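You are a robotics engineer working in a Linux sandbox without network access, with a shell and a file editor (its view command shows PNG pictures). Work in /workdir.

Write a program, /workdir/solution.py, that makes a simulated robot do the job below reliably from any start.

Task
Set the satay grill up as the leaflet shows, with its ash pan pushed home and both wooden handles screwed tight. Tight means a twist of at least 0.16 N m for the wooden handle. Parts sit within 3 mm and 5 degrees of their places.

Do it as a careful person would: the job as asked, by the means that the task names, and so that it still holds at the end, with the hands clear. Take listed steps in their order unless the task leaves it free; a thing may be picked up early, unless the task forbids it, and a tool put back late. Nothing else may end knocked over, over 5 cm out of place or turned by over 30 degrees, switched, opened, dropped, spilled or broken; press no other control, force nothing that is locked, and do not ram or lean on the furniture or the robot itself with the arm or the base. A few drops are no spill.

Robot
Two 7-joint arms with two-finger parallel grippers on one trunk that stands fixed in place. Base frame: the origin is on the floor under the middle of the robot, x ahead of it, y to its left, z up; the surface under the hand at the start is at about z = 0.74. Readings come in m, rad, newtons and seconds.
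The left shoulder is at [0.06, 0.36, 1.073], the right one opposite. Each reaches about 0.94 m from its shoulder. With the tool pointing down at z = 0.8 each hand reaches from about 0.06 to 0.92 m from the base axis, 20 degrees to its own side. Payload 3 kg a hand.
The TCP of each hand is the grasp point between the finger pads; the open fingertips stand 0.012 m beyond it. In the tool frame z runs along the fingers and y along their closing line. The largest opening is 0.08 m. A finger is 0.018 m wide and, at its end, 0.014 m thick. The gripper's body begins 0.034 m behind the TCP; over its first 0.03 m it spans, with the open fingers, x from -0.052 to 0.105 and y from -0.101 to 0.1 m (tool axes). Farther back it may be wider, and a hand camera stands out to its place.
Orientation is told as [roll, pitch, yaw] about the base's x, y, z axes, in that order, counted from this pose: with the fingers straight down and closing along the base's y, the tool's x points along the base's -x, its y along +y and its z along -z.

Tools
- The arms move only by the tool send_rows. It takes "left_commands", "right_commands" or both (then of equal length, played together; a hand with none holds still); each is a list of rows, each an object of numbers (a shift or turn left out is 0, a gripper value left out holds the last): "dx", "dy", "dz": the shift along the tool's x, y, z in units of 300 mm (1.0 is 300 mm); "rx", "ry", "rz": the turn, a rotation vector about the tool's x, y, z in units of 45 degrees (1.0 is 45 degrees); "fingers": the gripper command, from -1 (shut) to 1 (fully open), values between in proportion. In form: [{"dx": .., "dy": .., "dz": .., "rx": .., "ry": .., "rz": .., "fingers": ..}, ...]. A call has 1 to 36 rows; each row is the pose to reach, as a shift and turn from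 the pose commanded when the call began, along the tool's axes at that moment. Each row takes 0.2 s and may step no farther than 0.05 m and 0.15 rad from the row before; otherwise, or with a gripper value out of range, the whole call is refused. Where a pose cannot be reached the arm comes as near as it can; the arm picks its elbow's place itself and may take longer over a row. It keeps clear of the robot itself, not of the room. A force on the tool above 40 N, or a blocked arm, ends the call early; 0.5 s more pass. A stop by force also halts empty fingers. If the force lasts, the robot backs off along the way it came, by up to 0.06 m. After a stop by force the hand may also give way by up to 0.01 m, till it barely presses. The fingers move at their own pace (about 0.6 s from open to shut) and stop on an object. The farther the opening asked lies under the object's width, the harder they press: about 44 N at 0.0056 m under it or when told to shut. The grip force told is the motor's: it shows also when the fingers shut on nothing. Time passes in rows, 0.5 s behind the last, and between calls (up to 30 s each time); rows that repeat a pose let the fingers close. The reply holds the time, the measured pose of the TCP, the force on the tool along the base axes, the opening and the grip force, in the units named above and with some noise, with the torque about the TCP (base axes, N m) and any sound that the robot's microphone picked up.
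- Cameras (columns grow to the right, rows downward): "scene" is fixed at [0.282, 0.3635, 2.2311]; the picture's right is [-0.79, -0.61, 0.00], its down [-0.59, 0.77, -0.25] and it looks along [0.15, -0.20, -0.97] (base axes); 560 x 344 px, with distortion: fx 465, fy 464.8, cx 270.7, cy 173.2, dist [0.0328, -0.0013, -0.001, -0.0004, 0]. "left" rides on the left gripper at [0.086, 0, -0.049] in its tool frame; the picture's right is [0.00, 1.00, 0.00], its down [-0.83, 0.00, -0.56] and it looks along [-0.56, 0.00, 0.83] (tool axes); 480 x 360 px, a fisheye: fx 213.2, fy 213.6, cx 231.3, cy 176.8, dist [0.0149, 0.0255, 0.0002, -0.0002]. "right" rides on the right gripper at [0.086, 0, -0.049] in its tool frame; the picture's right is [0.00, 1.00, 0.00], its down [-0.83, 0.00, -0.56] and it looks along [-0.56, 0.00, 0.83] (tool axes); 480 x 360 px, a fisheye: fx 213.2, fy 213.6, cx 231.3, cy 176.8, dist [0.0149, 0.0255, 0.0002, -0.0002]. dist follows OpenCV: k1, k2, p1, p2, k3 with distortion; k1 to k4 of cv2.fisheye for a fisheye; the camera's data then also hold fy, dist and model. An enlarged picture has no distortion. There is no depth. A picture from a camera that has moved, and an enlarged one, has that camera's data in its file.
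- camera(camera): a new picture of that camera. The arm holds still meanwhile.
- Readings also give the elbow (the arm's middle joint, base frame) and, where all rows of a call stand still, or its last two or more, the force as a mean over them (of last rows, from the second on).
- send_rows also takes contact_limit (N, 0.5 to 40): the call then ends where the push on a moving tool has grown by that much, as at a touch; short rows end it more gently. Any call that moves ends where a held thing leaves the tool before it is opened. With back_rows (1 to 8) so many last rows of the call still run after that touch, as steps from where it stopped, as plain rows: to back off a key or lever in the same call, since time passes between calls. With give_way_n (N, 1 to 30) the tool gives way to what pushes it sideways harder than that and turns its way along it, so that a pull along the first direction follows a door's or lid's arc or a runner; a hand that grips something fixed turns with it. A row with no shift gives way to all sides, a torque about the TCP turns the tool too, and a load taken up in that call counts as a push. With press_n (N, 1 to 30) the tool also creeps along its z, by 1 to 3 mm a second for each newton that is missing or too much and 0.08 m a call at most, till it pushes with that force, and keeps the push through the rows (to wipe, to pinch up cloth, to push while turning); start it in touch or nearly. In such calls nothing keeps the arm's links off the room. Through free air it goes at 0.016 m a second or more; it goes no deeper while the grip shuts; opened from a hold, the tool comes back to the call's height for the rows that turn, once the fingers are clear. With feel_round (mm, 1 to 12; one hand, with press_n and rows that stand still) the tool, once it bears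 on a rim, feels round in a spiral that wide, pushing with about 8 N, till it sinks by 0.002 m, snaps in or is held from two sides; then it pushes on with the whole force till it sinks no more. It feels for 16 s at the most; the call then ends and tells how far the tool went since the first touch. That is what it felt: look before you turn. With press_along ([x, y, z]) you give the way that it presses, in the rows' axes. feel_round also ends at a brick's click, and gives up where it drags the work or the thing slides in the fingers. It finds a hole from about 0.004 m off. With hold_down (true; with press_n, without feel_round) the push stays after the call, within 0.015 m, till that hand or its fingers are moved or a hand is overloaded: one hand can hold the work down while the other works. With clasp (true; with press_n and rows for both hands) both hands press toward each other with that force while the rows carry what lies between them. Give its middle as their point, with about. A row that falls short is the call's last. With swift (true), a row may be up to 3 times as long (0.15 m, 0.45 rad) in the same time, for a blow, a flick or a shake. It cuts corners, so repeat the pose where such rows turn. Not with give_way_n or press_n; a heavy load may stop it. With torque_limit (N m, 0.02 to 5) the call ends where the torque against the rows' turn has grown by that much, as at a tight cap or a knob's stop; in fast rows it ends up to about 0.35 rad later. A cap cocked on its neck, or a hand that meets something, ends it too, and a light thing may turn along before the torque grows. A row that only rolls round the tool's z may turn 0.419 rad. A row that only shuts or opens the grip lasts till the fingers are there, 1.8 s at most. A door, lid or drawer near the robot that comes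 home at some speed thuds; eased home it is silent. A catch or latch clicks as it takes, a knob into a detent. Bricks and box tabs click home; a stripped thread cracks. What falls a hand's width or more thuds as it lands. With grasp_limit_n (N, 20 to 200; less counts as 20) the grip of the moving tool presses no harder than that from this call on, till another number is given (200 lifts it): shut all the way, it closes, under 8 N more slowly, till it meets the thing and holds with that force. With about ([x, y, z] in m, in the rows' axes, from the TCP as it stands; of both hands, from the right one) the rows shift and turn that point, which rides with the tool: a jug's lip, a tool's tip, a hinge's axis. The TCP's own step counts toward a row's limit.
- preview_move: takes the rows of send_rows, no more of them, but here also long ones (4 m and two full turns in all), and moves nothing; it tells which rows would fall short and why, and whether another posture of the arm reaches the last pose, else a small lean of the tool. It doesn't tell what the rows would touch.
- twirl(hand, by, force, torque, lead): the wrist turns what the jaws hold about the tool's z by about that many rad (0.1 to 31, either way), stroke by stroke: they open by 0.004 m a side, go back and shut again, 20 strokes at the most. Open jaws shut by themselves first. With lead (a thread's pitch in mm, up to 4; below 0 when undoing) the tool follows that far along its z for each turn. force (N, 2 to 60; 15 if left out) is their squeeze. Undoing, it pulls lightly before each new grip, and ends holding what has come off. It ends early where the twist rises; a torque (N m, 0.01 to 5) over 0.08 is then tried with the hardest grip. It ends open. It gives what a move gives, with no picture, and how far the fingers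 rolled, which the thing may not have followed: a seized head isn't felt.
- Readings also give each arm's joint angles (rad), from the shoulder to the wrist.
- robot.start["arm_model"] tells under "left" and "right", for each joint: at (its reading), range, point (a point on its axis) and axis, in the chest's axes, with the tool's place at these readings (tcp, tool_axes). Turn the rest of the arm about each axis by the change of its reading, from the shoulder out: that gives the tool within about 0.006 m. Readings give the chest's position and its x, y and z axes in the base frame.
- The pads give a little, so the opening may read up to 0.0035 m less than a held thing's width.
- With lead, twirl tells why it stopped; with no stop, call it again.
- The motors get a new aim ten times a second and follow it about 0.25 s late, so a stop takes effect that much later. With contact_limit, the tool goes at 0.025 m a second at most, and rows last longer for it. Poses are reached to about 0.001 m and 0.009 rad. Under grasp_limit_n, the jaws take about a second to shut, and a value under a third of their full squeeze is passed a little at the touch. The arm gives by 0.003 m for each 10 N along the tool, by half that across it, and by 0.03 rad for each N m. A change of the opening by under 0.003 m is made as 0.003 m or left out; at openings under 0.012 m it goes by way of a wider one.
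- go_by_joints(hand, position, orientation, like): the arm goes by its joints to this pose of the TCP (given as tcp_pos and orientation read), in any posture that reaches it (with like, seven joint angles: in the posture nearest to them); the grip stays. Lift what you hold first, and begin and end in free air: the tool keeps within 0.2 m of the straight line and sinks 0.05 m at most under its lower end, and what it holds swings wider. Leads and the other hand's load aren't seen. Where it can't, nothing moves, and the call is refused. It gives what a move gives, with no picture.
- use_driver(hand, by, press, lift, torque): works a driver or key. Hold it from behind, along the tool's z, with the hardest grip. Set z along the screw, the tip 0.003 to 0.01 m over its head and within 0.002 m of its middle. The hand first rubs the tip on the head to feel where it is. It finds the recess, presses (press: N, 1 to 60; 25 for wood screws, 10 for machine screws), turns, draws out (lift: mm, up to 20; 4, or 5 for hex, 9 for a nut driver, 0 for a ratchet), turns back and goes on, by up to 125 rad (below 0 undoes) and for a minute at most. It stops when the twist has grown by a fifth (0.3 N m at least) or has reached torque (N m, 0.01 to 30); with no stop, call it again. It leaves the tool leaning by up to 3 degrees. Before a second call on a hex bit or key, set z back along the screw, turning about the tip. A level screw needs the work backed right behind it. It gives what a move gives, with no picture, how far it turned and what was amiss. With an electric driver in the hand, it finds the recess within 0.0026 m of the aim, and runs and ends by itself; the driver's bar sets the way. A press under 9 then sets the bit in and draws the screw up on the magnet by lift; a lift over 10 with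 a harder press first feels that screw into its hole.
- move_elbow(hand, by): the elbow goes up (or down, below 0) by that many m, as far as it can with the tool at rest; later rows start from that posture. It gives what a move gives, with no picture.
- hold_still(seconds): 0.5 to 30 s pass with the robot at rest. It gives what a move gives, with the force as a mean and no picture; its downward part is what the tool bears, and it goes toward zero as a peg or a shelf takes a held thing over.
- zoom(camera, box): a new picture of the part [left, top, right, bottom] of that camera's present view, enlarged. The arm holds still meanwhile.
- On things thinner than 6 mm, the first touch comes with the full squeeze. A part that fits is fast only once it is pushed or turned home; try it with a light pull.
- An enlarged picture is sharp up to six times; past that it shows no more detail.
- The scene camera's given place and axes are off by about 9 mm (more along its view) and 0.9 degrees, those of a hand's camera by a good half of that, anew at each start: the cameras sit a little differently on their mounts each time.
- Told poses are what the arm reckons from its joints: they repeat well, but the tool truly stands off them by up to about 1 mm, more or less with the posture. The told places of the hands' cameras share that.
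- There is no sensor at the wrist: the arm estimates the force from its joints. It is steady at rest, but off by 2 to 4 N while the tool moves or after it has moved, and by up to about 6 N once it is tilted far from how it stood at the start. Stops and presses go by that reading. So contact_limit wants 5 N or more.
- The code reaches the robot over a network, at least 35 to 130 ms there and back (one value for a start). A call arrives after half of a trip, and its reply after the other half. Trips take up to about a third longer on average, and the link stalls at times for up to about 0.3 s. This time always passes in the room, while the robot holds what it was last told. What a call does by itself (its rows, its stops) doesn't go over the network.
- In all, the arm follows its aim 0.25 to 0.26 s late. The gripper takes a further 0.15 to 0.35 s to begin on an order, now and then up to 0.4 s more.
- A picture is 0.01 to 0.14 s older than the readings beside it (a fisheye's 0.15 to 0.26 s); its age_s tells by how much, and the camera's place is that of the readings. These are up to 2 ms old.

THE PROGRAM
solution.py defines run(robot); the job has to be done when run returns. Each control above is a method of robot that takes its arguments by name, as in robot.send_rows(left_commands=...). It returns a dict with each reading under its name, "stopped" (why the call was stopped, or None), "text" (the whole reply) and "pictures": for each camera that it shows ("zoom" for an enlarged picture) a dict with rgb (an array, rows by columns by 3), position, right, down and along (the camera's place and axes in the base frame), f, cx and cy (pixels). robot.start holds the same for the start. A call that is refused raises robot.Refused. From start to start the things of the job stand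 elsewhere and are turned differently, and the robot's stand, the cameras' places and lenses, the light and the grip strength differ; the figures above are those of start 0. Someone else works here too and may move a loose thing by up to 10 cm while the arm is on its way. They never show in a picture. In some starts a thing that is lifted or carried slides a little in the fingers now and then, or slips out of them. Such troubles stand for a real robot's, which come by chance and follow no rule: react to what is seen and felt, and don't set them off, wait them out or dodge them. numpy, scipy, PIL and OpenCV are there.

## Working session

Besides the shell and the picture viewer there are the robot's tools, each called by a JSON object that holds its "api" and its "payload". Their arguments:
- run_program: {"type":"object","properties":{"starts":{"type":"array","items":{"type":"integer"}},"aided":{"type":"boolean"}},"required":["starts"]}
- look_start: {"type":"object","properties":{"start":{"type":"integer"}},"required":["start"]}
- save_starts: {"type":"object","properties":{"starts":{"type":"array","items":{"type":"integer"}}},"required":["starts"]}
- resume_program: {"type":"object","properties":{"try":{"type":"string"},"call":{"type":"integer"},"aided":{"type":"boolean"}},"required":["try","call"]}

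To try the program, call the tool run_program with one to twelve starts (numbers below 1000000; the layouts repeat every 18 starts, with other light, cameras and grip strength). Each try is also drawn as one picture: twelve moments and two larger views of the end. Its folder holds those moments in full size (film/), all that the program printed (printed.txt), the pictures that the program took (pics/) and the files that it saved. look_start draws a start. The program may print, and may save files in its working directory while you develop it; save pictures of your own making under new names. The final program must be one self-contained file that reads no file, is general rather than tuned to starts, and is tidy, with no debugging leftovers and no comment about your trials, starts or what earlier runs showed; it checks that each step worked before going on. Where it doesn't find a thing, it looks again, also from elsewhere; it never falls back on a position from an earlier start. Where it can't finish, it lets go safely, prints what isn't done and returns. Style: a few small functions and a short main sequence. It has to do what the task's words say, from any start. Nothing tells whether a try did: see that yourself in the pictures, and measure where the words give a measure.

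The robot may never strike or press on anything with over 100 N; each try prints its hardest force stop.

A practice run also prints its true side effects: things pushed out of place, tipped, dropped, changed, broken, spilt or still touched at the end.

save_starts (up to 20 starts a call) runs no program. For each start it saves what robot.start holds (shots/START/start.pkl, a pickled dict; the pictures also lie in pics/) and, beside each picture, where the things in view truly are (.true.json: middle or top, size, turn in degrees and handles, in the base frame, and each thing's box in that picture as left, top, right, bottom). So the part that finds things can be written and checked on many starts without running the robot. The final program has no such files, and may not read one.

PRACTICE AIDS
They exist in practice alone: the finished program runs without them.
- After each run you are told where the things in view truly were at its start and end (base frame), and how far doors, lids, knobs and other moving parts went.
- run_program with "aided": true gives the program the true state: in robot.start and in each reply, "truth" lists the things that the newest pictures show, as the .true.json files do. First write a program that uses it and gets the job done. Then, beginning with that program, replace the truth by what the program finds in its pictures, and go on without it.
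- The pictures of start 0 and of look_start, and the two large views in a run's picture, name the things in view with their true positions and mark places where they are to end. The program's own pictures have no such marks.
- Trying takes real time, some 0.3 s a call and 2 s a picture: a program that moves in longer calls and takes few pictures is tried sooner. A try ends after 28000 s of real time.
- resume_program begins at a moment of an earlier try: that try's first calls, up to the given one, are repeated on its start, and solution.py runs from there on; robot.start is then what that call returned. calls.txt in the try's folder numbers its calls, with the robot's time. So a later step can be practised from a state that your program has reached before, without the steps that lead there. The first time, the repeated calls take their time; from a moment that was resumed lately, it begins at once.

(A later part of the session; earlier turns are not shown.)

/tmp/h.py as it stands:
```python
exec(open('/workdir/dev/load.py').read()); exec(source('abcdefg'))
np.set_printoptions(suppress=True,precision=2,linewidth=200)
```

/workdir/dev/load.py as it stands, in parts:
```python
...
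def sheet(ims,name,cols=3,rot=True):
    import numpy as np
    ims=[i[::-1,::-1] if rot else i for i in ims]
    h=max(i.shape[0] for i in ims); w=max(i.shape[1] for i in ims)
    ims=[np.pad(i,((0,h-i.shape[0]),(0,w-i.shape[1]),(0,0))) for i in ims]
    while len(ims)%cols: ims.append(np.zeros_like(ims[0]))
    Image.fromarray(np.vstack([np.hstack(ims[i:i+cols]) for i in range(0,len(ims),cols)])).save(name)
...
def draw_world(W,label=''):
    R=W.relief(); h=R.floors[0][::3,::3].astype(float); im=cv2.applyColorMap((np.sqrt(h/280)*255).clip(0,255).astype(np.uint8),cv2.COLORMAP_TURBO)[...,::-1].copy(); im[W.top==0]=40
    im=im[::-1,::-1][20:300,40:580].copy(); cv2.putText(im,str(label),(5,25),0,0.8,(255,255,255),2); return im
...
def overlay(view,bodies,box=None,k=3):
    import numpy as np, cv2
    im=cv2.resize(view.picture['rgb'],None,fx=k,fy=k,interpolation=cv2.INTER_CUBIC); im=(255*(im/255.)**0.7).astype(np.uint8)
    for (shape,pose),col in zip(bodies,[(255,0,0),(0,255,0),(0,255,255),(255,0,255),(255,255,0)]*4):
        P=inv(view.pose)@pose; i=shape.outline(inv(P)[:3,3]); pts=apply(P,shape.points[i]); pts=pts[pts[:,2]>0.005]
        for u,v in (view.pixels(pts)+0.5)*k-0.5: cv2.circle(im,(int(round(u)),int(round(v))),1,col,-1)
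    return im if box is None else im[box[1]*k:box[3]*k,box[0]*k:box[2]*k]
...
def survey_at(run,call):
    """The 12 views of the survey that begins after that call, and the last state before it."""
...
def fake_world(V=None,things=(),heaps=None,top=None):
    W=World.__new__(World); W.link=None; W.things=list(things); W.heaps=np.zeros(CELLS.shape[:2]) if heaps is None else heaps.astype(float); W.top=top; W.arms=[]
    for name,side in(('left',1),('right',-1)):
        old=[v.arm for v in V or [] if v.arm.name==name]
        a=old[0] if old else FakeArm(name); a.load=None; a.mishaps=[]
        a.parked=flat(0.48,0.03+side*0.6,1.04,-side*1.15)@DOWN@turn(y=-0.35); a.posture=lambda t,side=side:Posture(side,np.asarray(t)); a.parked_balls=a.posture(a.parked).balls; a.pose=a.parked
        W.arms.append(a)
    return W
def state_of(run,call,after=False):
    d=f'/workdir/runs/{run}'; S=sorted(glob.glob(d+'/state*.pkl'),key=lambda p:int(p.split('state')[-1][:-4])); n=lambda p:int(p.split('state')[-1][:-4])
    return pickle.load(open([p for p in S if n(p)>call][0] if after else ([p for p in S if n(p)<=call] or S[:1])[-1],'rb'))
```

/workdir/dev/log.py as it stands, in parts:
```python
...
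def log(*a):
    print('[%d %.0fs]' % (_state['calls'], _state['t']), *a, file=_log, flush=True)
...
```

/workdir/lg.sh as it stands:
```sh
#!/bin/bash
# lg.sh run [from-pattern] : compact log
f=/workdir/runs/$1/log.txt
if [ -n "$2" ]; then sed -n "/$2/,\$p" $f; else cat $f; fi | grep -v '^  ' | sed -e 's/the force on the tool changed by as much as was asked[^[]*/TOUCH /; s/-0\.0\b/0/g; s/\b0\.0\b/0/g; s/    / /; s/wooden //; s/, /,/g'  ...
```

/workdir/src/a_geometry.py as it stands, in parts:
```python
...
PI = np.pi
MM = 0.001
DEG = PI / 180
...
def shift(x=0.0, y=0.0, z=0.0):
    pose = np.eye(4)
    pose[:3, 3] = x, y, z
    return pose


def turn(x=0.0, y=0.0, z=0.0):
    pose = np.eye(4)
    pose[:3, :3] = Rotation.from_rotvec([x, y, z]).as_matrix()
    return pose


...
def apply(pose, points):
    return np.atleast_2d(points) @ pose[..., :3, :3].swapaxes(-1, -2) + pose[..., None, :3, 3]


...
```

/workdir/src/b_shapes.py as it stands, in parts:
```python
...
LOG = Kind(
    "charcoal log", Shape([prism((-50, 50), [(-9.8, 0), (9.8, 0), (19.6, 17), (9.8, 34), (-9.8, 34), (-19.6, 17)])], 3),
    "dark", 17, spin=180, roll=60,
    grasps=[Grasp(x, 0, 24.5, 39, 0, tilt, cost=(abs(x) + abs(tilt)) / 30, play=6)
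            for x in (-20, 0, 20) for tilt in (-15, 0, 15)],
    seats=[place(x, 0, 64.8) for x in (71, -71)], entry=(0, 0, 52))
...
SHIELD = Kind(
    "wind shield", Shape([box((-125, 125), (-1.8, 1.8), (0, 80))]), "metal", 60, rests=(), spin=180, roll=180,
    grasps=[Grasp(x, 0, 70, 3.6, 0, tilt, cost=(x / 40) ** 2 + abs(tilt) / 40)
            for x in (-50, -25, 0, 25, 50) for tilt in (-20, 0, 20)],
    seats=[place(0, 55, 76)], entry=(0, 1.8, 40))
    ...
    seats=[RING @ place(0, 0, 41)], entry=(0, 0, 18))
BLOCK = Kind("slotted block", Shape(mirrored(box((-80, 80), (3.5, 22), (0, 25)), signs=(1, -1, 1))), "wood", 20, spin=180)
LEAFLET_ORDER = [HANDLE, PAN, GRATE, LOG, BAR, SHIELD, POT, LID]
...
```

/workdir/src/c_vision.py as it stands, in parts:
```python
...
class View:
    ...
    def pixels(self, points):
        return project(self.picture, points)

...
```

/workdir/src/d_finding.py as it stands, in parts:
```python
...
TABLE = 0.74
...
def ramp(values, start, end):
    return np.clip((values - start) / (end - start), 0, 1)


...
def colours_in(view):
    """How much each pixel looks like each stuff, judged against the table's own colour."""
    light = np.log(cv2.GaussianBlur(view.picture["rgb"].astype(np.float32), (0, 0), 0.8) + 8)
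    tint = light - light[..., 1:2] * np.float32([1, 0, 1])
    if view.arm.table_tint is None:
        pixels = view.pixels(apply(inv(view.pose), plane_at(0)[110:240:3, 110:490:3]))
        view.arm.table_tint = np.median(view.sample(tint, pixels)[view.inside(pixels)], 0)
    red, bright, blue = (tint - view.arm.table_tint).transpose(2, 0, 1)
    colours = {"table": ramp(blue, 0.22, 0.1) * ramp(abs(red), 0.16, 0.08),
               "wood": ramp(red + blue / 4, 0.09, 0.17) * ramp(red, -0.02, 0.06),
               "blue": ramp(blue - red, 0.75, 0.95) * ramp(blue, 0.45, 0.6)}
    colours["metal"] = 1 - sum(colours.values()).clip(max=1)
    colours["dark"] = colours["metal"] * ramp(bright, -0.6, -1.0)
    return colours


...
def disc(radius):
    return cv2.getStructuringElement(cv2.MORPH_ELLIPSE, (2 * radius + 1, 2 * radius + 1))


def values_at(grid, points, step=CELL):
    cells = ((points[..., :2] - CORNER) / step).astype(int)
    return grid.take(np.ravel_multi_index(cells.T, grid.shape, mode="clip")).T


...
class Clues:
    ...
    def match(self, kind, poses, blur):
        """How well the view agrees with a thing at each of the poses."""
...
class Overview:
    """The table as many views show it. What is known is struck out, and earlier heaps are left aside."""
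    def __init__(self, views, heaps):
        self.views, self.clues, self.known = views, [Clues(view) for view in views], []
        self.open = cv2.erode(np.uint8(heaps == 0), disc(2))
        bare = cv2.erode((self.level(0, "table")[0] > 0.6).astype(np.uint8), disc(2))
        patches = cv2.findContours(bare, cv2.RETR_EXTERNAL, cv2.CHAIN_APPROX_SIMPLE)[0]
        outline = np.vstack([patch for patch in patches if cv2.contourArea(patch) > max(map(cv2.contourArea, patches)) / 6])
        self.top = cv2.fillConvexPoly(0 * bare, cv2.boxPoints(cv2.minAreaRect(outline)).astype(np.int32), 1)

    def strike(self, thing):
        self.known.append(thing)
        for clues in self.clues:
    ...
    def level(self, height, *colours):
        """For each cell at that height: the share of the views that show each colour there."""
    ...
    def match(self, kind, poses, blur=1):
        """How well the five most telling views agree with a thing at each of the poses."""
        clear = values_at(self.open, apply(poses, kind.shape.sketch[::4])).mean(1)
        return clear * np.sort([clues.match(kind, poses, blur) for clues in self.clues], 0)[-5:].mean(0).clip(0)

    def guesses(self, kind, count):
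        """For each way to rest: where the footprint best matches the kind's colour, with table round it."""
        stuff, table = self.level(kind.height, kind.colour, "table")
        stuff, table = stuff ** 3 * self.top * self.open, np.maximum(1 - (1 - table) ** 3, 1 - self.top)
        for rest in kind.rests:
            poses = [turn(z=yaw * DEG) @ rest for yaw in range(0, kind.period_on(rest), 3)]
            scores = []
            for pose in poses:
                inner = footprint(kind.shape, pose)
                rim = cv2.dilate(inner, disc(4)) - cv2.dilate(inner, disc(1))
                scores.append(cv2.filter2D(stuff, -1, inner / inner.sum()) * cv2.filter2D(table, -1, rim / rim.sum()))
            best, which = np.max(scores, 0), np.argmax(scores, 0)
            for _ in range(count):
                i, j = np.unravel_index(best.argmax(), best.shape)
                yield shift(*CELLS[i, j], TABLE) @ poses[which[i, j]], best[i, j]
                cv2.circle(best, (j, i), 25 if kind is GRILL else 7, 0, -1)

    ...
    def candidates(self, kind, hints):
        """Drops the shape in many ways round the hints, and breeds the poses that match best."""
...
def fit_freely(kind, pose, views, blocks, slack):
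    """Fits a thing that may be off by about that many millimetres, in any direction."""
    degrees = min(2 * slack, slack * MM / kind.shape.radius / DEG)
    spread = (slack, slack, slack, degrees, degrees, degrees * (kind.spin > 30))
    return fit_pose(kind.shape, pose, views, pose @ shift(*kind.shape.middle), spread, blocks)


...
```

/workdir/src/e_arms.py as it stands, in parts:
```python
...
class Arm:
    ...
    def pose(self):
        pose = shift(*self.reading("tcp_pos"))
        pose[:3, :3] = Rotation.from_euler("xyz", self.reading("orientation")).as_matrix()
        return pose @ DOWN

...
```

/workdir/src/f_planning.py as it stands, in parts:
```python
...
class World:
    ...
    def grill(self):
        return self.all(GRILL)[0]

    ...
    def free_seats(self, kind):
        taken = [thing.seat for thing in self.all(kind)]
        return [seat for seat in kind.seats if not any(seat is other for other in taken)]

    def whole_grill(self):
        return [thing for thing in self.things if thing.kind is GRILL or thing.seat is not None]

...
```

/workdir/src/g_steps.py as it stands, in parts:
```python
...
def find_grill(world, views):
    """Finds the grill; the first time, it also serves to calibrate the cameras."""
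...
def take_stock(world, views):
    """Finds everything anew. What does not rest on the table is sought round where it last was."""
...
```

```bash
cd /workdir && F='fit \(side\|wide\|own\)\|stops so far'; echo 75; ./lg.sh 023_start75 | grep -v "$F" | awk -F'[][ ]' '$2>=136 && $2<=153' | cut -c1-330; ./lg.sh 023_start75 | grep -v "fit \(side\|own\)\|stops so far" | awk -F'[][ ]' '$2>=498 && $2<=530' | cut -c1-170; echo 87; ./lg.sh 023_start87 | grep -v "$F" | awk -F'[][ ]' '$2>=94 && $2<=140' | cut -c1-200;
```

```text
75
[136 360s] TAKE_STOCK
[136 360s]   anywhere handle at [0.539,-0.045,0.761] in grill [49.0,-185.0,21.0] err [-0.2,1.0,0] tilt 106/106.9 yaw -50.0/139.2
[136 360s]   found grill grate pan log log pot lid handle bar bar block shield handle [[-1.9,0.7,-7.0,-0.9,0.4,-0.2],[-4.2,2.0,6.9,-0.7,0.4,-0.7]] cpu 70
[136 360s] INSTALL handle
[136 360s] PICK handle right grasp [2] from [0.459,-0.449,0.756] to [0.649,-0.117,0.797] spot dq [[0.4,-0.4],[0.5,-0.5]]
[139 400s] move_elbow {'hand': 'right','by': 0.2}  right hand out of reach,approached as far as the arm can: row 1 [([-1.9,-0.6,-0.2],0.0408)]
[140 400s] fit refit handle q 0.86 chg [-1.3,1.8,0,0,0,-0.7] err [1.2,1.2,0] tilt 90/90.0 yaw 81.0/171.0
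[144 404s] fit refit handle q 0.92 chg [0,-0.6,0,0,0,0.1] err [1.2,0.7,0] tilt 90/90.0 yaw 81.0/171.0
[148 410s] fit refit_load handle q 0.93 chg [0.3,-1.5,-0.8,0.1,-0.1,-0.2] err [1.6,0.8,1.1] tilt 90/90.0 yaw 81.0/-91.3
[148 410s] PUT_ASIDE
[149 411s] TROUBLE in put_aside the right hand did not get where it was sent (stopped in row 3 (right hand): the arm was blocked (arm near the robot's body); the commanded pose is now the measured one)
[149 411s] TROUBLE in install the right hand did not get where it was sent (stopped in row 3 (right hand): the arm was blocked (arm near the robot's body); the commanded pose is now the measured one)
[149 411s] LET_GO
[152 414s] fit refit_load handle q 0.94 chg [0,-0.3,0,0,0.1,0] err [1.6,1.0,0.4] tilt 90/90.0 yaw 81.0/-124.4
[500 1345s] fit refit charcoal log q 0.72 chg [0.3,1.0,0,0,0,0.2] err [-0.4,0,0] tilt 120/0 yaw -86.0/-86.3
[504 1349s] fit refit charcoal log q 0.81 chg [-0.3,-0.2,0,0,0,0] err [-0.8,-0.1,0] tilt 120/0 yaw -86.0/-86.3
[508 1354s] fit refit_load charcoal log q 0.78 chg [-0.1,-0.2,0,0,0.2,-0.1] err [-0.7,0,0.3] tilt 120/0.4 yaw -86.0/-86.3
[508 1354s] fit wide charcoal log q 0.79 chg [-0.1,-0.2,0,0.1,0.3,-0.1] err [-0.7,0,0.3] tilt 120/0.4 yaw -86.0/-86.3
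[508 1354s] FIT_IN
[511 1359s] fit refit_load charcoal log q 0.65 chg [1.1,0.3,-0.2,0,-0.4,0.1] err [0.2,1.1,0.5] tilt 120/0.6 yaw -100.0/-99.8
[511 1359s] fit wide charcoal log q 0.65 chg [1.4,0.3,-0.2,0.1,-0.4,0] err [0.2,1.4,0.5] tilt 120/0.6 yaw -100.0/-99.8
[514 1360s] fit refit_load charcoal log q 0.43 chg [-0.3,-0.6,1.6,0.1,0,0] err [-1.1,0.6,0.5] tilt 125/0.3 yaw -100.0/-99.9
[514 1360s] fit wide charcoal log q 0.43 chg [-0.6,-0.5,1.9,0.1,-0.2,0] err [-1.2,0.2,0.3] tilt 125/0.4 yaw -100.0/-99.8
[517 1364s] PUSH_HOME left
[520 1367s] fit refit_load charcoal log q 0.37 chg [0.6,0.5,-1.4,0.1,-0.1,0] err [-0.7,1.1,1.7] tilt 125/0 yaw -100.0/-99.8
[520 1367s] fit wide charcoal log q 0.38 chg [-0.9,0.5,-1.7,0.1,1.0,0] err [-1.0,-0.2,2.0] tilt 125/1.1 yaw -100.0/-99.8
[523 1371s] fit refit_load charcoal log q 0.42 chg [-0.5,-0.1,0.4,0.1,0.6,0.1] err [-0.2,1.2,1.7] tilt 125/0.6 yaw -100.0/-99.9
[523 1371s] fit wide charcoal log q 0.42 chg [-0.2,-0.3,0.9,0.3,0.4,0.1] err [-0.4,1.4,1.3] tilt 125/0.6 yaw -100.0/-99.9
[526 1372s] fit refit_load charcoal log q 0.37 chg [-0.1,0.3,0.4,0.1,0,0.1] err [-0.5,0.3,1.3] tilt 125/0.3 yaw -100.0/-100.0
[526 1372s] fit wide charcoal log q 0.46 chg [4.0,1.3,1.4,0.1,-0.6,0] err [1.3,4.0,0.3] tilt 125/0.3 yaw -100.0/-99.9
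[529 1374s] fit refit_load charcoal log q 0.40 chg [0.4,0.3,0.1,0,0.1,0] err [1.7,4.3,0.2] tilt 125/0.3 yaw -100.0/-99.9
[529 1374s] fit wide charcoal log q 0.45 chg [-4.4,-1.4,-0.5,0.5,0.3,0] err [-0.8,0,0.8] tilt 125/0.5 yaw -100.0/-99.9
87
[94 240s] TAKE_STOCK
[94 240s]   anywhere handle at [0.749,-0.097,0.848] in grill [197.0,0,108.0] err [-0.7,-0.5,-1.5] tilt 0/0.9 yaw -176.0/-163.3
[94 240s]   found grill grate pan log log pot lid handle bar bar block shield handle [[4.3,-0.3,4.4,0.4,0.3,-0.4],[3.1,-4.7,-5.7,-0.4,-0.4,-0.1]] cpu 67
[94 240s] INSTALL handle
[94 240s] PICK handle right grasp [0] from [0.75,-0.096,0.822] to [0.749,-0.096,0.82] seat dq [[0.3,-0.3],[0.1,-0.1]]
[97 277s] fit refit handle q 0.86 chg [-1.1,-0.3,0,0,0,0] err [-1.8,-0.8,-1.5] tilt 0/0.9 yaw -176.0/166.7
[99 279s] fit refit handle q 0.80 chg [-0.4,0.1,0,0,0,0] err [-2.2,-0.7,-1.5] tilt 0/0.9 yaw -176.0/166.7
[103 284s] fit refit_load handle q 0.72 chg [-0.4,1.3,-0.4,-0.2,-0.3,0] err [-2.4,-0.1,-1.5] tilt 0/0.8 yaw -177.0/166.6
[103 284s] FIT_IN
[106 287s] fit refit_load handle q 0.90 chg [0.2,0.4,-0.3,-0.1,0.1,0] err [-0.3,-1.3,-0.5] tilt 1/0.2 yaw -162.0/-178.0
[110 290s] fit refit_load handle q 0.89 chg [0.1,0,0.1,0,-0.1,0] err [-0.5,-1.0,-0.8] tilt 1/0.3 yaw -162.0/-178.5
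[111 291s] FEEL_ONTO_STUD right
[113 294s] SCREW_TIGHT right handle
[115 371s] twirl {'hand': 'right','by': 25,'lead': 1.25,'torque': 0.3} the twist at the wrist rose to the torque asked for fingers rolled: 18.413 / strokes: 8 [([-0.9,-0.4,0.5],0.049)]
[118 373s] fit check_seated handle q 0.78 chg [-0.1,0,-0.2,-0.5,-0.2,0] err [-1.6,0.3,-0.6] tilt 0/0.5 yaw -165.0/-178.9
[118 373s] PICK handle left grasp [6] from [0.421,-0.356,0.756] to [0.5,0.5,0.74] spot dq [[0.3,-0.3],[-0.1,0.2]]
[123 390s] fit refit handle q 0.85 chg [-0.1,1.6,0,0,0,-0.8] err [-1.5,0.1,0] tilt 90/90.0 yaw -136.0/-164.1
[125 392s] fit refit handle q 0.78 chg [-0.2,0,0,0,0,-1.8] err [-1.7,0.1,0] tilt 90/90.0 yaw -136.0/-165.9
[129 397s] fit refit_load handle q 0.70 chg [0.1,-0.2,-0.1,0,0.1,0] err [-1.1,0.4,-0.6] tilt 90/89.7 yaw 173.0/-153.7
[129 397s] PUT_ASIDE
[132 410s] fit refit_load handle q 0.95 chg [0.2,0.1,-0.2,0,0,0] err [-0.5,-0.7,-0.1] tilt 0/0.3 yaw 150.0/150.1
[136 414s] send_rows {'contact_limit': 10} stopped in row 3 (left hand): TOUCH [([-0.2,-1.3,3.0],0.0306)]
[136 414s] TROUBLE in put_aside the handle could not be put down
[136 414s] TROUBLE in install the handle could not be put down
[136 414s] LET_GO
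[139 426s] fit refit_load handle q 0.38 chg [-0.1,0.6,0.5,0,-0.2,0] err [9.6,9.4,0.3] tilt 90/90.3 yaw -47.0/44.5
```

```bash
cd /workdir && F='fit \|stops so far'; echo 73; ./lg.sh 023_start73 | grep -v "$F" | awk -F'[][ ]' '$2>=90' | grep -v "TOUCH\|PUSH_HOME\|LET_GO\|LOOK_ROUND\|TAKE_STOCK\|INSTALL\|FIT_IN\|PUT_ASIDE" | cut -c1-150 | head -50; grep -c UNTWIST runs/023*/log.txt | tr '\n' ' '
```

```text
73
[90 234s] move_elbow {'hand': 'right','by': 0.2}  right hand out of reach,approached as far as the arm can: row 1 [([0.8,0.7,-2.7],0.0795)]
[93 240s] move_elbow {'hand': 'right','by': 0.2}  right hand out of reach,approached as far as the arm can: row 1 [([0.7,0.3,-0.7],0.0795)]
[96 245s] move_elbow {'hand': 'right','by': 0.2}  right hand out of reach,approached as far as the arm can: row 1 [([-0.4,0.3,-0.4],0.0795)]
[97 250s] go_by_joints {'before': [-2.625,0.349,2.096,2.367,0.058,0.979,-1.679],'after': [-0.555,-0.166,-0.021,2.351,0.4,1.045,-1.943]}  UNTWIST [([0,
[98 250s]   anywhere skewer bar at [0.632,-0.293,0.749] in grill [297.0,-115.0,9.0] err [-1.5,1.5,-0.4] tilt 0/17.3 yaw 10.0/10.1
[98 250s]   found grill grate pan log log pot lid handle handle bar block shield bar [[0.6,0.5,-0.3,-0.2,0.6,0],[-0.4,3.6,11.6,0.1,0.3,-0.3]] cpu 66
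[98 250s] PICK handle right grasp [8] from [0.729,-0.432,0.756] to [0.632,-0.132,0.797] spot dq [[0.4,-0.4],[0,0]]
[113 309s] PICK handle right grasp [0] from [0.632,-0.132,0.797] to [0.728,-0.175,0.82] seat dq [[0.4,-0.4],[-0.4,0.4]]
[126 333s] move_elbow {'hand': 'right','by': 0.2}  right hand out of reach,approached as far as the arm can: row 1 [([1.2,1.4,-1.7],0.0314)]
[131 336s] FEEL_ONTO_STUD right
[133 339s] SCREW_TIGHT right handle
[137 421s] twirl {'hand': 'right','by': 25,'lead': 1.25,'torque': 0.3} the twist at the wrist rose to the torque asked for fingers rolled: 18.605 / st
[140 423s] PICK ash pan right grasp [0] from [0.456,0.063,0.74] to [0.45,0.05,0.74] spot dq [[0.4,-0.4],[0,0]]
[152 441s] DROPPED ash pan row 3 of 5 in grill [-65.0,-204.0,41.0]
[152 441s] TROUBLE in put_aside test drop of ash pan
[152 441s] TROUBLE in install test drop of ash pan
[158 455s] move_elbow {'hand': 'right','by': 0.2}  right hand out of reach,approached as far as the arm can: row 1 [([-0.5,-2.0,-0.4],0.05)]
[166 476s] move_elbow {'hand': 'left','by': 0.2}  left hand out of reach,approached as far as the arm can: row 1 [([1.2,0.2,0.3],0.0795)]
[186 521s]   anywhere handle at [0.65,-0.07,0.755] in grill [81.0,-59.0,15.0] err [-1.3,1.5,-1.0] tilt 90/92.6 yaw -11.0/-101.5
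[186 521s]   anywhere wind shield at [0.564,0.503,0.788] in grill [-499.0,-46.0,48.0] err [1.2,8.5,0.3] tilt 0/11.7 yaw -35.0/144.8
[186 521s]   found grill handle* grate pan log log pot lid bar bar handle shield [[0.6,0.5,-0.3,-0.2,0.6,0],[-0.4,3.6,11.6,0.1,0.3,-0.3]] cpu 73
[186 521s] PICK ash pan right grasp [1] from [0.453,0.054,0.74] to [0.45,0.05,0.74] spot dq [[0.4,-0.4],[0.1,-0.1]]
[205 579s] PICK ash pan right grasp [1] from [0.45,0.05,0.74] to [0.45,0.05,0.74] spot dq [[0.4,-0.4],[-0.7,0.6]]
[222 601s] PICK ash pan right grasp [1] from [0.45,0.05,0.74] to [0.45,0.05,0.74] spot dq [[0.4,-0.4],[-0.7,0.7]]
[241 625s] PICK ash pan right grasp [1] from [0.45,0.05,0.74] to [0.45,0.05,0.74] spot dq [[0.4,-0.4],[-0.7,0.6]]
[258 647s] PICK ash pan right grasp [1] from [0.45,0.05,0.74] to [0.45,0.05,0.74] spot dq [[0.4,-0.4],[-0.7,0.7]]
[273 667s] PICK ash pan right grasp [1] from [0.45,0.05,0.74] to [0.45,0.05,0.74] spot dq [[0.4,-0.4],[-0.7,0.6]]
[290 689s] PICK ash pan right grasp [1] from [0.45,0.05,0.74] to [0.45,0.05,0.74] spot dq [[0.4,-0.4],[-0.7,0.6]]
[307 710s] PICK ash pan right grasp [1] from [0.45,0.05,0.74] to [0.45,0.05,0.74] spot dq [[0.4,-0.4],[-0.7,0.6]]
[322 730s] PICK ash pan right grasp [1] from [0.45,0.05,0.74] to [0.45,0.05,0.74] spot dq [[0.4,-0.4],[-0.7,0.6]]
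[339 752s] PICK ash pan right grasp [1] from [0.45,0.05,0.74] to [0.45,0.05,0.74] spot dq [[0.4,-0.4],[-0.7,0.7]]
[371 809s] move_elbow {'hand': 'left','by': 0.2}  left hand out of reach,approached as far as the arm can: row 1 [([2.5,2.4,-1.3],0.0795)]
[385 843s] move_elbow {'hand': 'right','by': 0.2}  right hand out of reach,approached as far as the arm can: row 1 [([0.3,-0.4,-2.2],0.0799)]
[388 849s] move_elbow {'hand': 'right','by': 0.2}  right hand out of reach,approached as far as the arm can: row 1 [([0,0.8,-2.4],0.0799)]
[393 858s]   anywhere handle at [0.65,-0.071,0.755] in grill [81.0,-59.0,15.0] err [-1.2,0.8,-1.4] tilt 90/91.1 yaw -11.0/82.3
[393 858s]   anywhere wind shield NOT FOUND
[393 858s] TROUBLE in take_stock a wind shield was not found
[404 912s] move_elbow {'hand': 'left','by': 0.2}  left hand out of reach,approached as far as the arm can: row 1 [([2.5,0.8,0.7],0.0795)]
[418 945s] move_elbow {'hand': 'right','by': 0.2}  right hand out of reach,approached as far as the arm can: row 1 [([0.6,1.5,-1.6],0.0799)]
[425 958s]   anywhere handle at [0.65,-0.071,0.755] in grill [81.0,-59.0,15.0] err [-1.2,0.9,-1.2] tilt 90/89.9 yaw -11.0/1.9
[425 958s]   anywhere wind shield NOT FOUND
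[425 958s] TROUBLE in take_stock a wind shield was not found
[436 1012s] move_elbow {'hand': 'left','by': 0.2}  left hand out of reach,approached as far as the arm can: row 1 [([4.2,3.1,-0.3],0.0795)]
[450 1045s] move_elbow {'hand': 'right','by': 0.2}  right hand out of reach,approached as far as the arm can: row 1 [([-0.5,2.3,-2.0],0.0799)]
[457 1058s]   anywhere handle at [0.65,-0.071,0.755] in grill [81.0,-59.0,15.0] err [-0.9,1.2,-1.4] tilt 90/91.4 yaw -11.0/65.4
[457 1058s]   anywhere wind shield at [0.56,0.51,0.788] in grill [-507.0,-49.0,48.0] err [-3.2,15.4,-0.4] tilt 0/15.7 yaw -35.0/144.7
[457 1058s]   found grill handle* grate pan log log pot lid bar bar handle shield [[0.6,0.5,-0.3,-0.2,0.6,0],[-0.4,3.6,11.6,0.1,0.3,-0.3]] cpu 59
[457 1058s] PICK ash pan left grasp [1] from [0.453,0.05,0.74] to [0.45,0.05,0.74] spot dq [[0.5,-0.5],[0.5,-0.4]]
[476 1118s] PICK ash pan left grasp [1] from [0.45,0.05,0.74] to [0.45,0.05,0.74] spot dq [[-0.5,0.4],[0.5,-0.4]]
[493 1140s] PICK ash pan left grasp [1] from [0.45,0.05,0.74] to [0.45,0.05,0.74] spot dq [[-0.5,0.4],[0.5,-0.4]]
runs/023_start72/log.txt:1 runs/023_start73/log.txt:1 runs/023_start75/log.txt:1 runs/023_start76/log.txt:1 runs/023_start78/log.txt:1 runs/023_start81/log.txt:1 runs/023_start84/log.txt:3 runs/023_start85/log.txt:3 runs/023_start86/log.txt:0 runs/023_start87/log.txt:0 runs/023_start88/log.txt:1 runs/023_start89/log.txt:4 
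```

```bash
cd /workdir && cat > /tmp/ts2.py <<'EOF'
exec(open('/tmp/h.py').read())
import re
def surveys(run): return [int(re.match(r'\[(\d+)',l)[1]) for l in open(f'runs/{run}/log.txt') if 'LOOK_ROUND' in l]
def case(run,end):
    """the survey that ends at that call"""
    call=max(c for c in surveys(run) if c<end); V,things=survey_at(run,call); st=state_of(run,call)
    W=fake_world(V,things,st['heaps'],st['top']) if call else fake_world(V)
    T=pickle.load(open(f'runs/{run}/truths.pkl','rb')); truth=list({(x['name'],tuple(x['centre'])):x for c,L in T.items() if call<c<=end for x in L}.values())
    return V,W,truth
_a=Overview.accept
def acc(self,kind,fits,least):
    r=[q*self.match(kind,p[None])[0]**.5 for p,q in fits]; self_=self; globals()['O']=self
    if r and VERBOSE: print('%s %.2f%s'%(kind.name.split()[-1][:3],max(r),'' if max(r)>least else '!'),end=' ')
    return _a(self,kind,fits,least)
Overview.accept=acc; VERBOSE=True
def draw_heaps(W):
    return draw_world(W)
EOF
cat > /tmp/ts3.py <<'EOF'
exec(open('/tmp/ts2.py').read())
ims=[]
for run,end in [('023_start73',186),('023_start73',393),('023_start85',390),('023_start89',670)]:
    V,W,T=case(run,end); O=Overview(V,W.heaps); t=O.level(0,'table')[0]
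    im=np.dstack([t*255,t*255,O.open*O.top*200]).astype(np.uint8)[::-1,::-1][40:330,60:580]; ims.append(np.ascontiguousarray(im))
sheet(ims,'/tmp/a.png',cols=2,rot=False)
EOF
python /tmp/ts3.py
```

```text
(no output)
```

View /tmp/a.png

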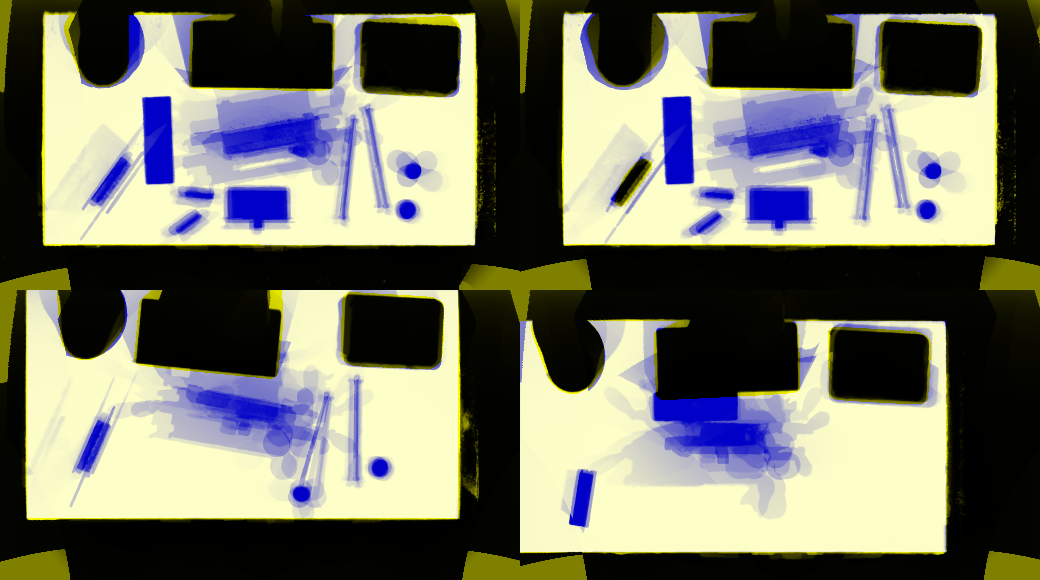

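```bash
cd /workdir && python - <<'EOF'
p='src/d_finding.py'; s=open(p).read()
s=s.replace('''    colours["dark"] = colours["metal"] * ramp(bright, -0.6, -1.0)
''','''    colours["dark"] = colours["metal"] * ramp(bright, -0.6, -1.0)
    colours["any"] = 1 - colours["table"]
''')
s=s.replace('''        self.open = cv2.erode(np.uint8(heaps == 0), disc(2))
''','')
s=s.replace('''.astype(np.int32), 1)

    def strike(self, thing)''','''.astype(np.int32), 1)
        self.open = cv2.erode(self.top * (heaps == 0), disc(2), borderValue=0)

    def strike(self, thing)''')
s=s.replace('stuff ** 3 * self.top * self.open,','stuff ** 3 * self.open,')
s=s.replace('''        clear = values_at(self.open, apply(poses, kind.shape.sketch[::4])).mean(1)
''','''        points = apply(poses, kind.shape.sketch[::4])
        clear = (values_at(self.open, points) * (points[..., 2] > TABLE - 4 * MM)).mean(1)
''')
open(p,'w').write(s)
p='src/b_shapes.py'; s=open(p).read()
s=s.replace('"wood", 20, spin=180)','"any", 15, spin=180)')
open(p,'w').write(s)
EOF
cat > /tmp/ts4.py <<'EOF'
exec(open('/tmp/ts2.py').read())
def fa(self,kind,hints):
    hints, blocks = hints + [guess for guess, _ in self.guesses(kind, 1)], [thing.body for thing in self.known]
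    C=self.candidates(kind,hints); tc=np.array([t['centre'] for t in T if t['name'].split()[-1]==kind.name.split()[-1]] or [[0,0,0]]); print('\n   ',kind.name,end=': ')
    for name,P in [('cand',C[:10]),('seat',[self.known[0].pose@s for s in W.free_seats(kind)])]:
        R=[]
        for p in P:
            f,q=fit_freely(kind,p,self.views,blocks,2); ms=np.sort([c.match(kind,f[None],1)[0] for c in self.clues])[::-1]
            R.append((q*self.match(kind,f[None])[0]**.5,q,ms[:5].round(2),norm(tc-apply(f,kind.shape.middle)[0],axis=1).min()*1000))
        for r in sorted(R,key=lambda r:-r[0])[:2]: print(name,'r %.2f q %.2f'%r[:2],r[2],'err %.0f |'%r[3],end=' ')
Overview.find_anywhere=fa
cases=[('023_start72',296),('023_start76',342),('023_start81',278),('023_start88',617),('023_start89',670),('023_start88',447),('023_start85',390),('023_start73',186)]
for run,end in cases[int(sys.argv[1])::2]:
    V,W,T=case(run,end); print('\n',run,end,end=' ')
    try: take_stock(W,V)
    except Trouble as e: pass
    sys.stdout.flush()
EOF
(OMP_NUM_THREADS=1 python /tmp/ts4.py 0 > /tmp/o0.txt 2>&1 &  OMP_NUM_THREADS=1 python /tmp/ts4.py 1 > /tmp/o1.txt 2>&1; wait); cat /tmp/o0.txt /tmp/o1.txt
```

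```text
 023_start72 296 log 0.54 log 0.01! pot 0.63 lid 0.46 bar 0.56 bar 0.54 blo 0.37 shi 0.38 
    charcoal log: cand r 0.23 q 0.64 [0.14 0.13 0.12 0.12 0.12] err 2 | cand r 0.22 q 0.64 [0.14 0.13 0.12 0.12 0.12] err 3 | seat r 0.25 q 0.68 [0.14 0.14 0.13 0.13 0.11] err 1 | seat r 0.05 q 0.36 [0.05 0.02 0.02 0.01 0.  ] err 143 | 
 023_start81 278 log 0.52 log 0.01! pot 0.50 lid 0.47 bar 0.61 bar 0.56 blo 0.41 shi 0.54 
    charcoal log: cand r 0.13 q 0.44 [0.18 0.14 0.11 0.02 0.02] err 37 | cand r 0.13 q 0.42 [0.17 0.15 0.08 0.05 0.03] err 38 | seat r 0.15 q 0.57 [0.14 0.11 0.1  0.06 0.05] err 1 | seat r 0.06 q 0.40 [ 0.06  0.04  0.    0.   -0.  ] err 144 | 
 023_start89 670 blo 0.66 shi 0.02! 
    wind shield: cand r 0.27 q 0.50 [0.68 0.49 0.24 0.23 0.22] err 117 | cand r 0.25 q 0.44 [0.7  0.48 0.3  0.27 0.12] err 150 | seat r 0.12 q 0.43 [0.09 0.09 0.07 0.07 0.07] err 153 | 
 023_start85 390 pot 0.32! lid 0.48 bar 0.52 bar 0.09! blo 0.41 shi 0.45 
    basting pot: cand r 0.68 q 0.83 [0.78 0.78 0.68 0.59 0.53] err 2 | cand r 0.67 q 0.84 [0.78 0.72 0.61 0.57 0.51] err 2 | seat r 0.03 q 0.36 [0.01 0.01 0.   0.   0.  ] err 156 | 
    skewer bar: cand r 0.57 q 0.81 [0.62 0.6  0.53 0.4  0.35] err 1 | cand r 0.56 q 0.80 [0.61 0.61 0.51 0.41 0.36] err 1 | seat r 0.09 q 0.40 [0.13 0.05 0.04 0.03 0.03] err 257 | seat r 0.06 q 0.43 [0.04 0.02 0.01 0.01 0.01] err 232 | 
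 023_start76 342 log 0.59 log 0.01! pot 0.64 lid 0.49 bar 0.57 bar 0.55 blo 0.47 shi 0.41 
    charcoal log: cand r 0.22 q 0.63 [0.14 0.13 0.13 0.1  0.1 ] err 1 | cand r 0.22 q 0.64 [0.15 0.13 0.11 0.1  0.09] err 1 | seat r 0.21 q 0.63 [0.15 0.12 0.11 0.09 0.09] err 1 | seat r 0.06 q 0.34 [0.07 0.04 0.03 0.02 0.  ] err 142 | 
 023_start88 617 lid 0.00! blo 0.30 shi 0.46 
    pot lid: cand r 0.25 q 0.81 [0.17 0.14 0.12 0.02 0.02] err 1 | cand r 0.22 q 0.77 [0.14 0.12 0.05 0.05 0.04] err 11 | seat r 0.25 q 0.82 [0.16 0.13 0.12 0.03 0.03] err 1 | 
 023_start88 447 pot 0.51 lid 0.50 bar 0.28! blo 0.30 shi 0.45 
    skewer bar: cand r 0.48 q 0.91 [0.57 0.54 0.5  0.44 0.42] err 2 | cand r 0.48 q 0.89 [0.56 0.52 0.52 0.46 0.41] err 3 | seat r 0.08 q 0.41 [0.08 0.05 0.03 0.03 0.02] err 59 | 
 023_start73 186 gra 0.56 pan 0.63 log 0.45 log 0.44 pot 0.55 lid 0.43 han 0.37! bar 0.54 bar 0.48 blo 0.30 shi 0.49 
    wooden handle: cand r 0.43 q 0.81 [0.34 0.27 0.27 0.26 0.23] err 3 | cand r 0.43 q 0.83 [0.33 0.29 0.27 0.26 0.16] err 2 | seat r 0.00 q 0.25 [ 0.  0. -0. -0. -0.] err 294 | 
```

```bash
cd /workdir && cat > /tmp/ts5.py <<'EOF'
exec(open('/tmp/ts2.py').read())
ims=[]
for run,end,kind in [('023_start81',278,LOG),('023_start72',296,LOG),('023_start89',670,SHIELD)]:
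    V,W,T=case(run,end); find_grill(W,V); O=Overview(V,W.heaps)
    for t in W.whole_grill(): O.strike(t)
    if kind is LOG: P=W.grill.pose@LOG.seats[1]
    else: P=shift(0.76,0.301,0.742)@turn(z=-89*DEG)@turn(x=PI/2)@shift(z=-0.04)
    ms=[c.match(kind,P[None],1)[0] for c in O.clues]; print(np.round(ms,2))
    for i in np.argsort(ms)[::-1][:2]:
        c=O.clues[i]; u,v=c.view.pixels(apply(inv(c.view.pose)@P,kind.shape.middle))[0].astype(int); u=np.clip(u,90,390); v=np.clip(v,60,300); b=(u-90,v-60,u+90,v+60)
        im=overlay(c.view,[],b,2); im=(255*(im/255.)**0.7).astype(np.uint8); ims.append(im)
        e=(norm(c.edges,axis=2)*255).astype(np.uint8)[b[1]:b[3],b[0]:b[2]]; ims.append(cv2.resize(np.dstack([e,e,(c.colours[kind.colour]*150).astype(np.uint8)[b[1]:b[3],b[0]:b[2]]]),None,fx=2,fy=2))
sheet(ims,'/tmp/a.png',cols=4,rot=False)
EOF
python /tmp/ts5.py
```

```text
[ 0.03  0.04  0.11  0.12  0.05  0.01  0.02  0.03  0.11  0.05  0.02 -0.  ]
[0.05 0.09 0.12 0.13 0.05 0.02 0.07 0.14 0.14 0.   0.05 0.07]
[0.   0.2  0.7  0.49 0.06 0.32 0.   0.12 0.58 0.23 0.   0.1 ]
```

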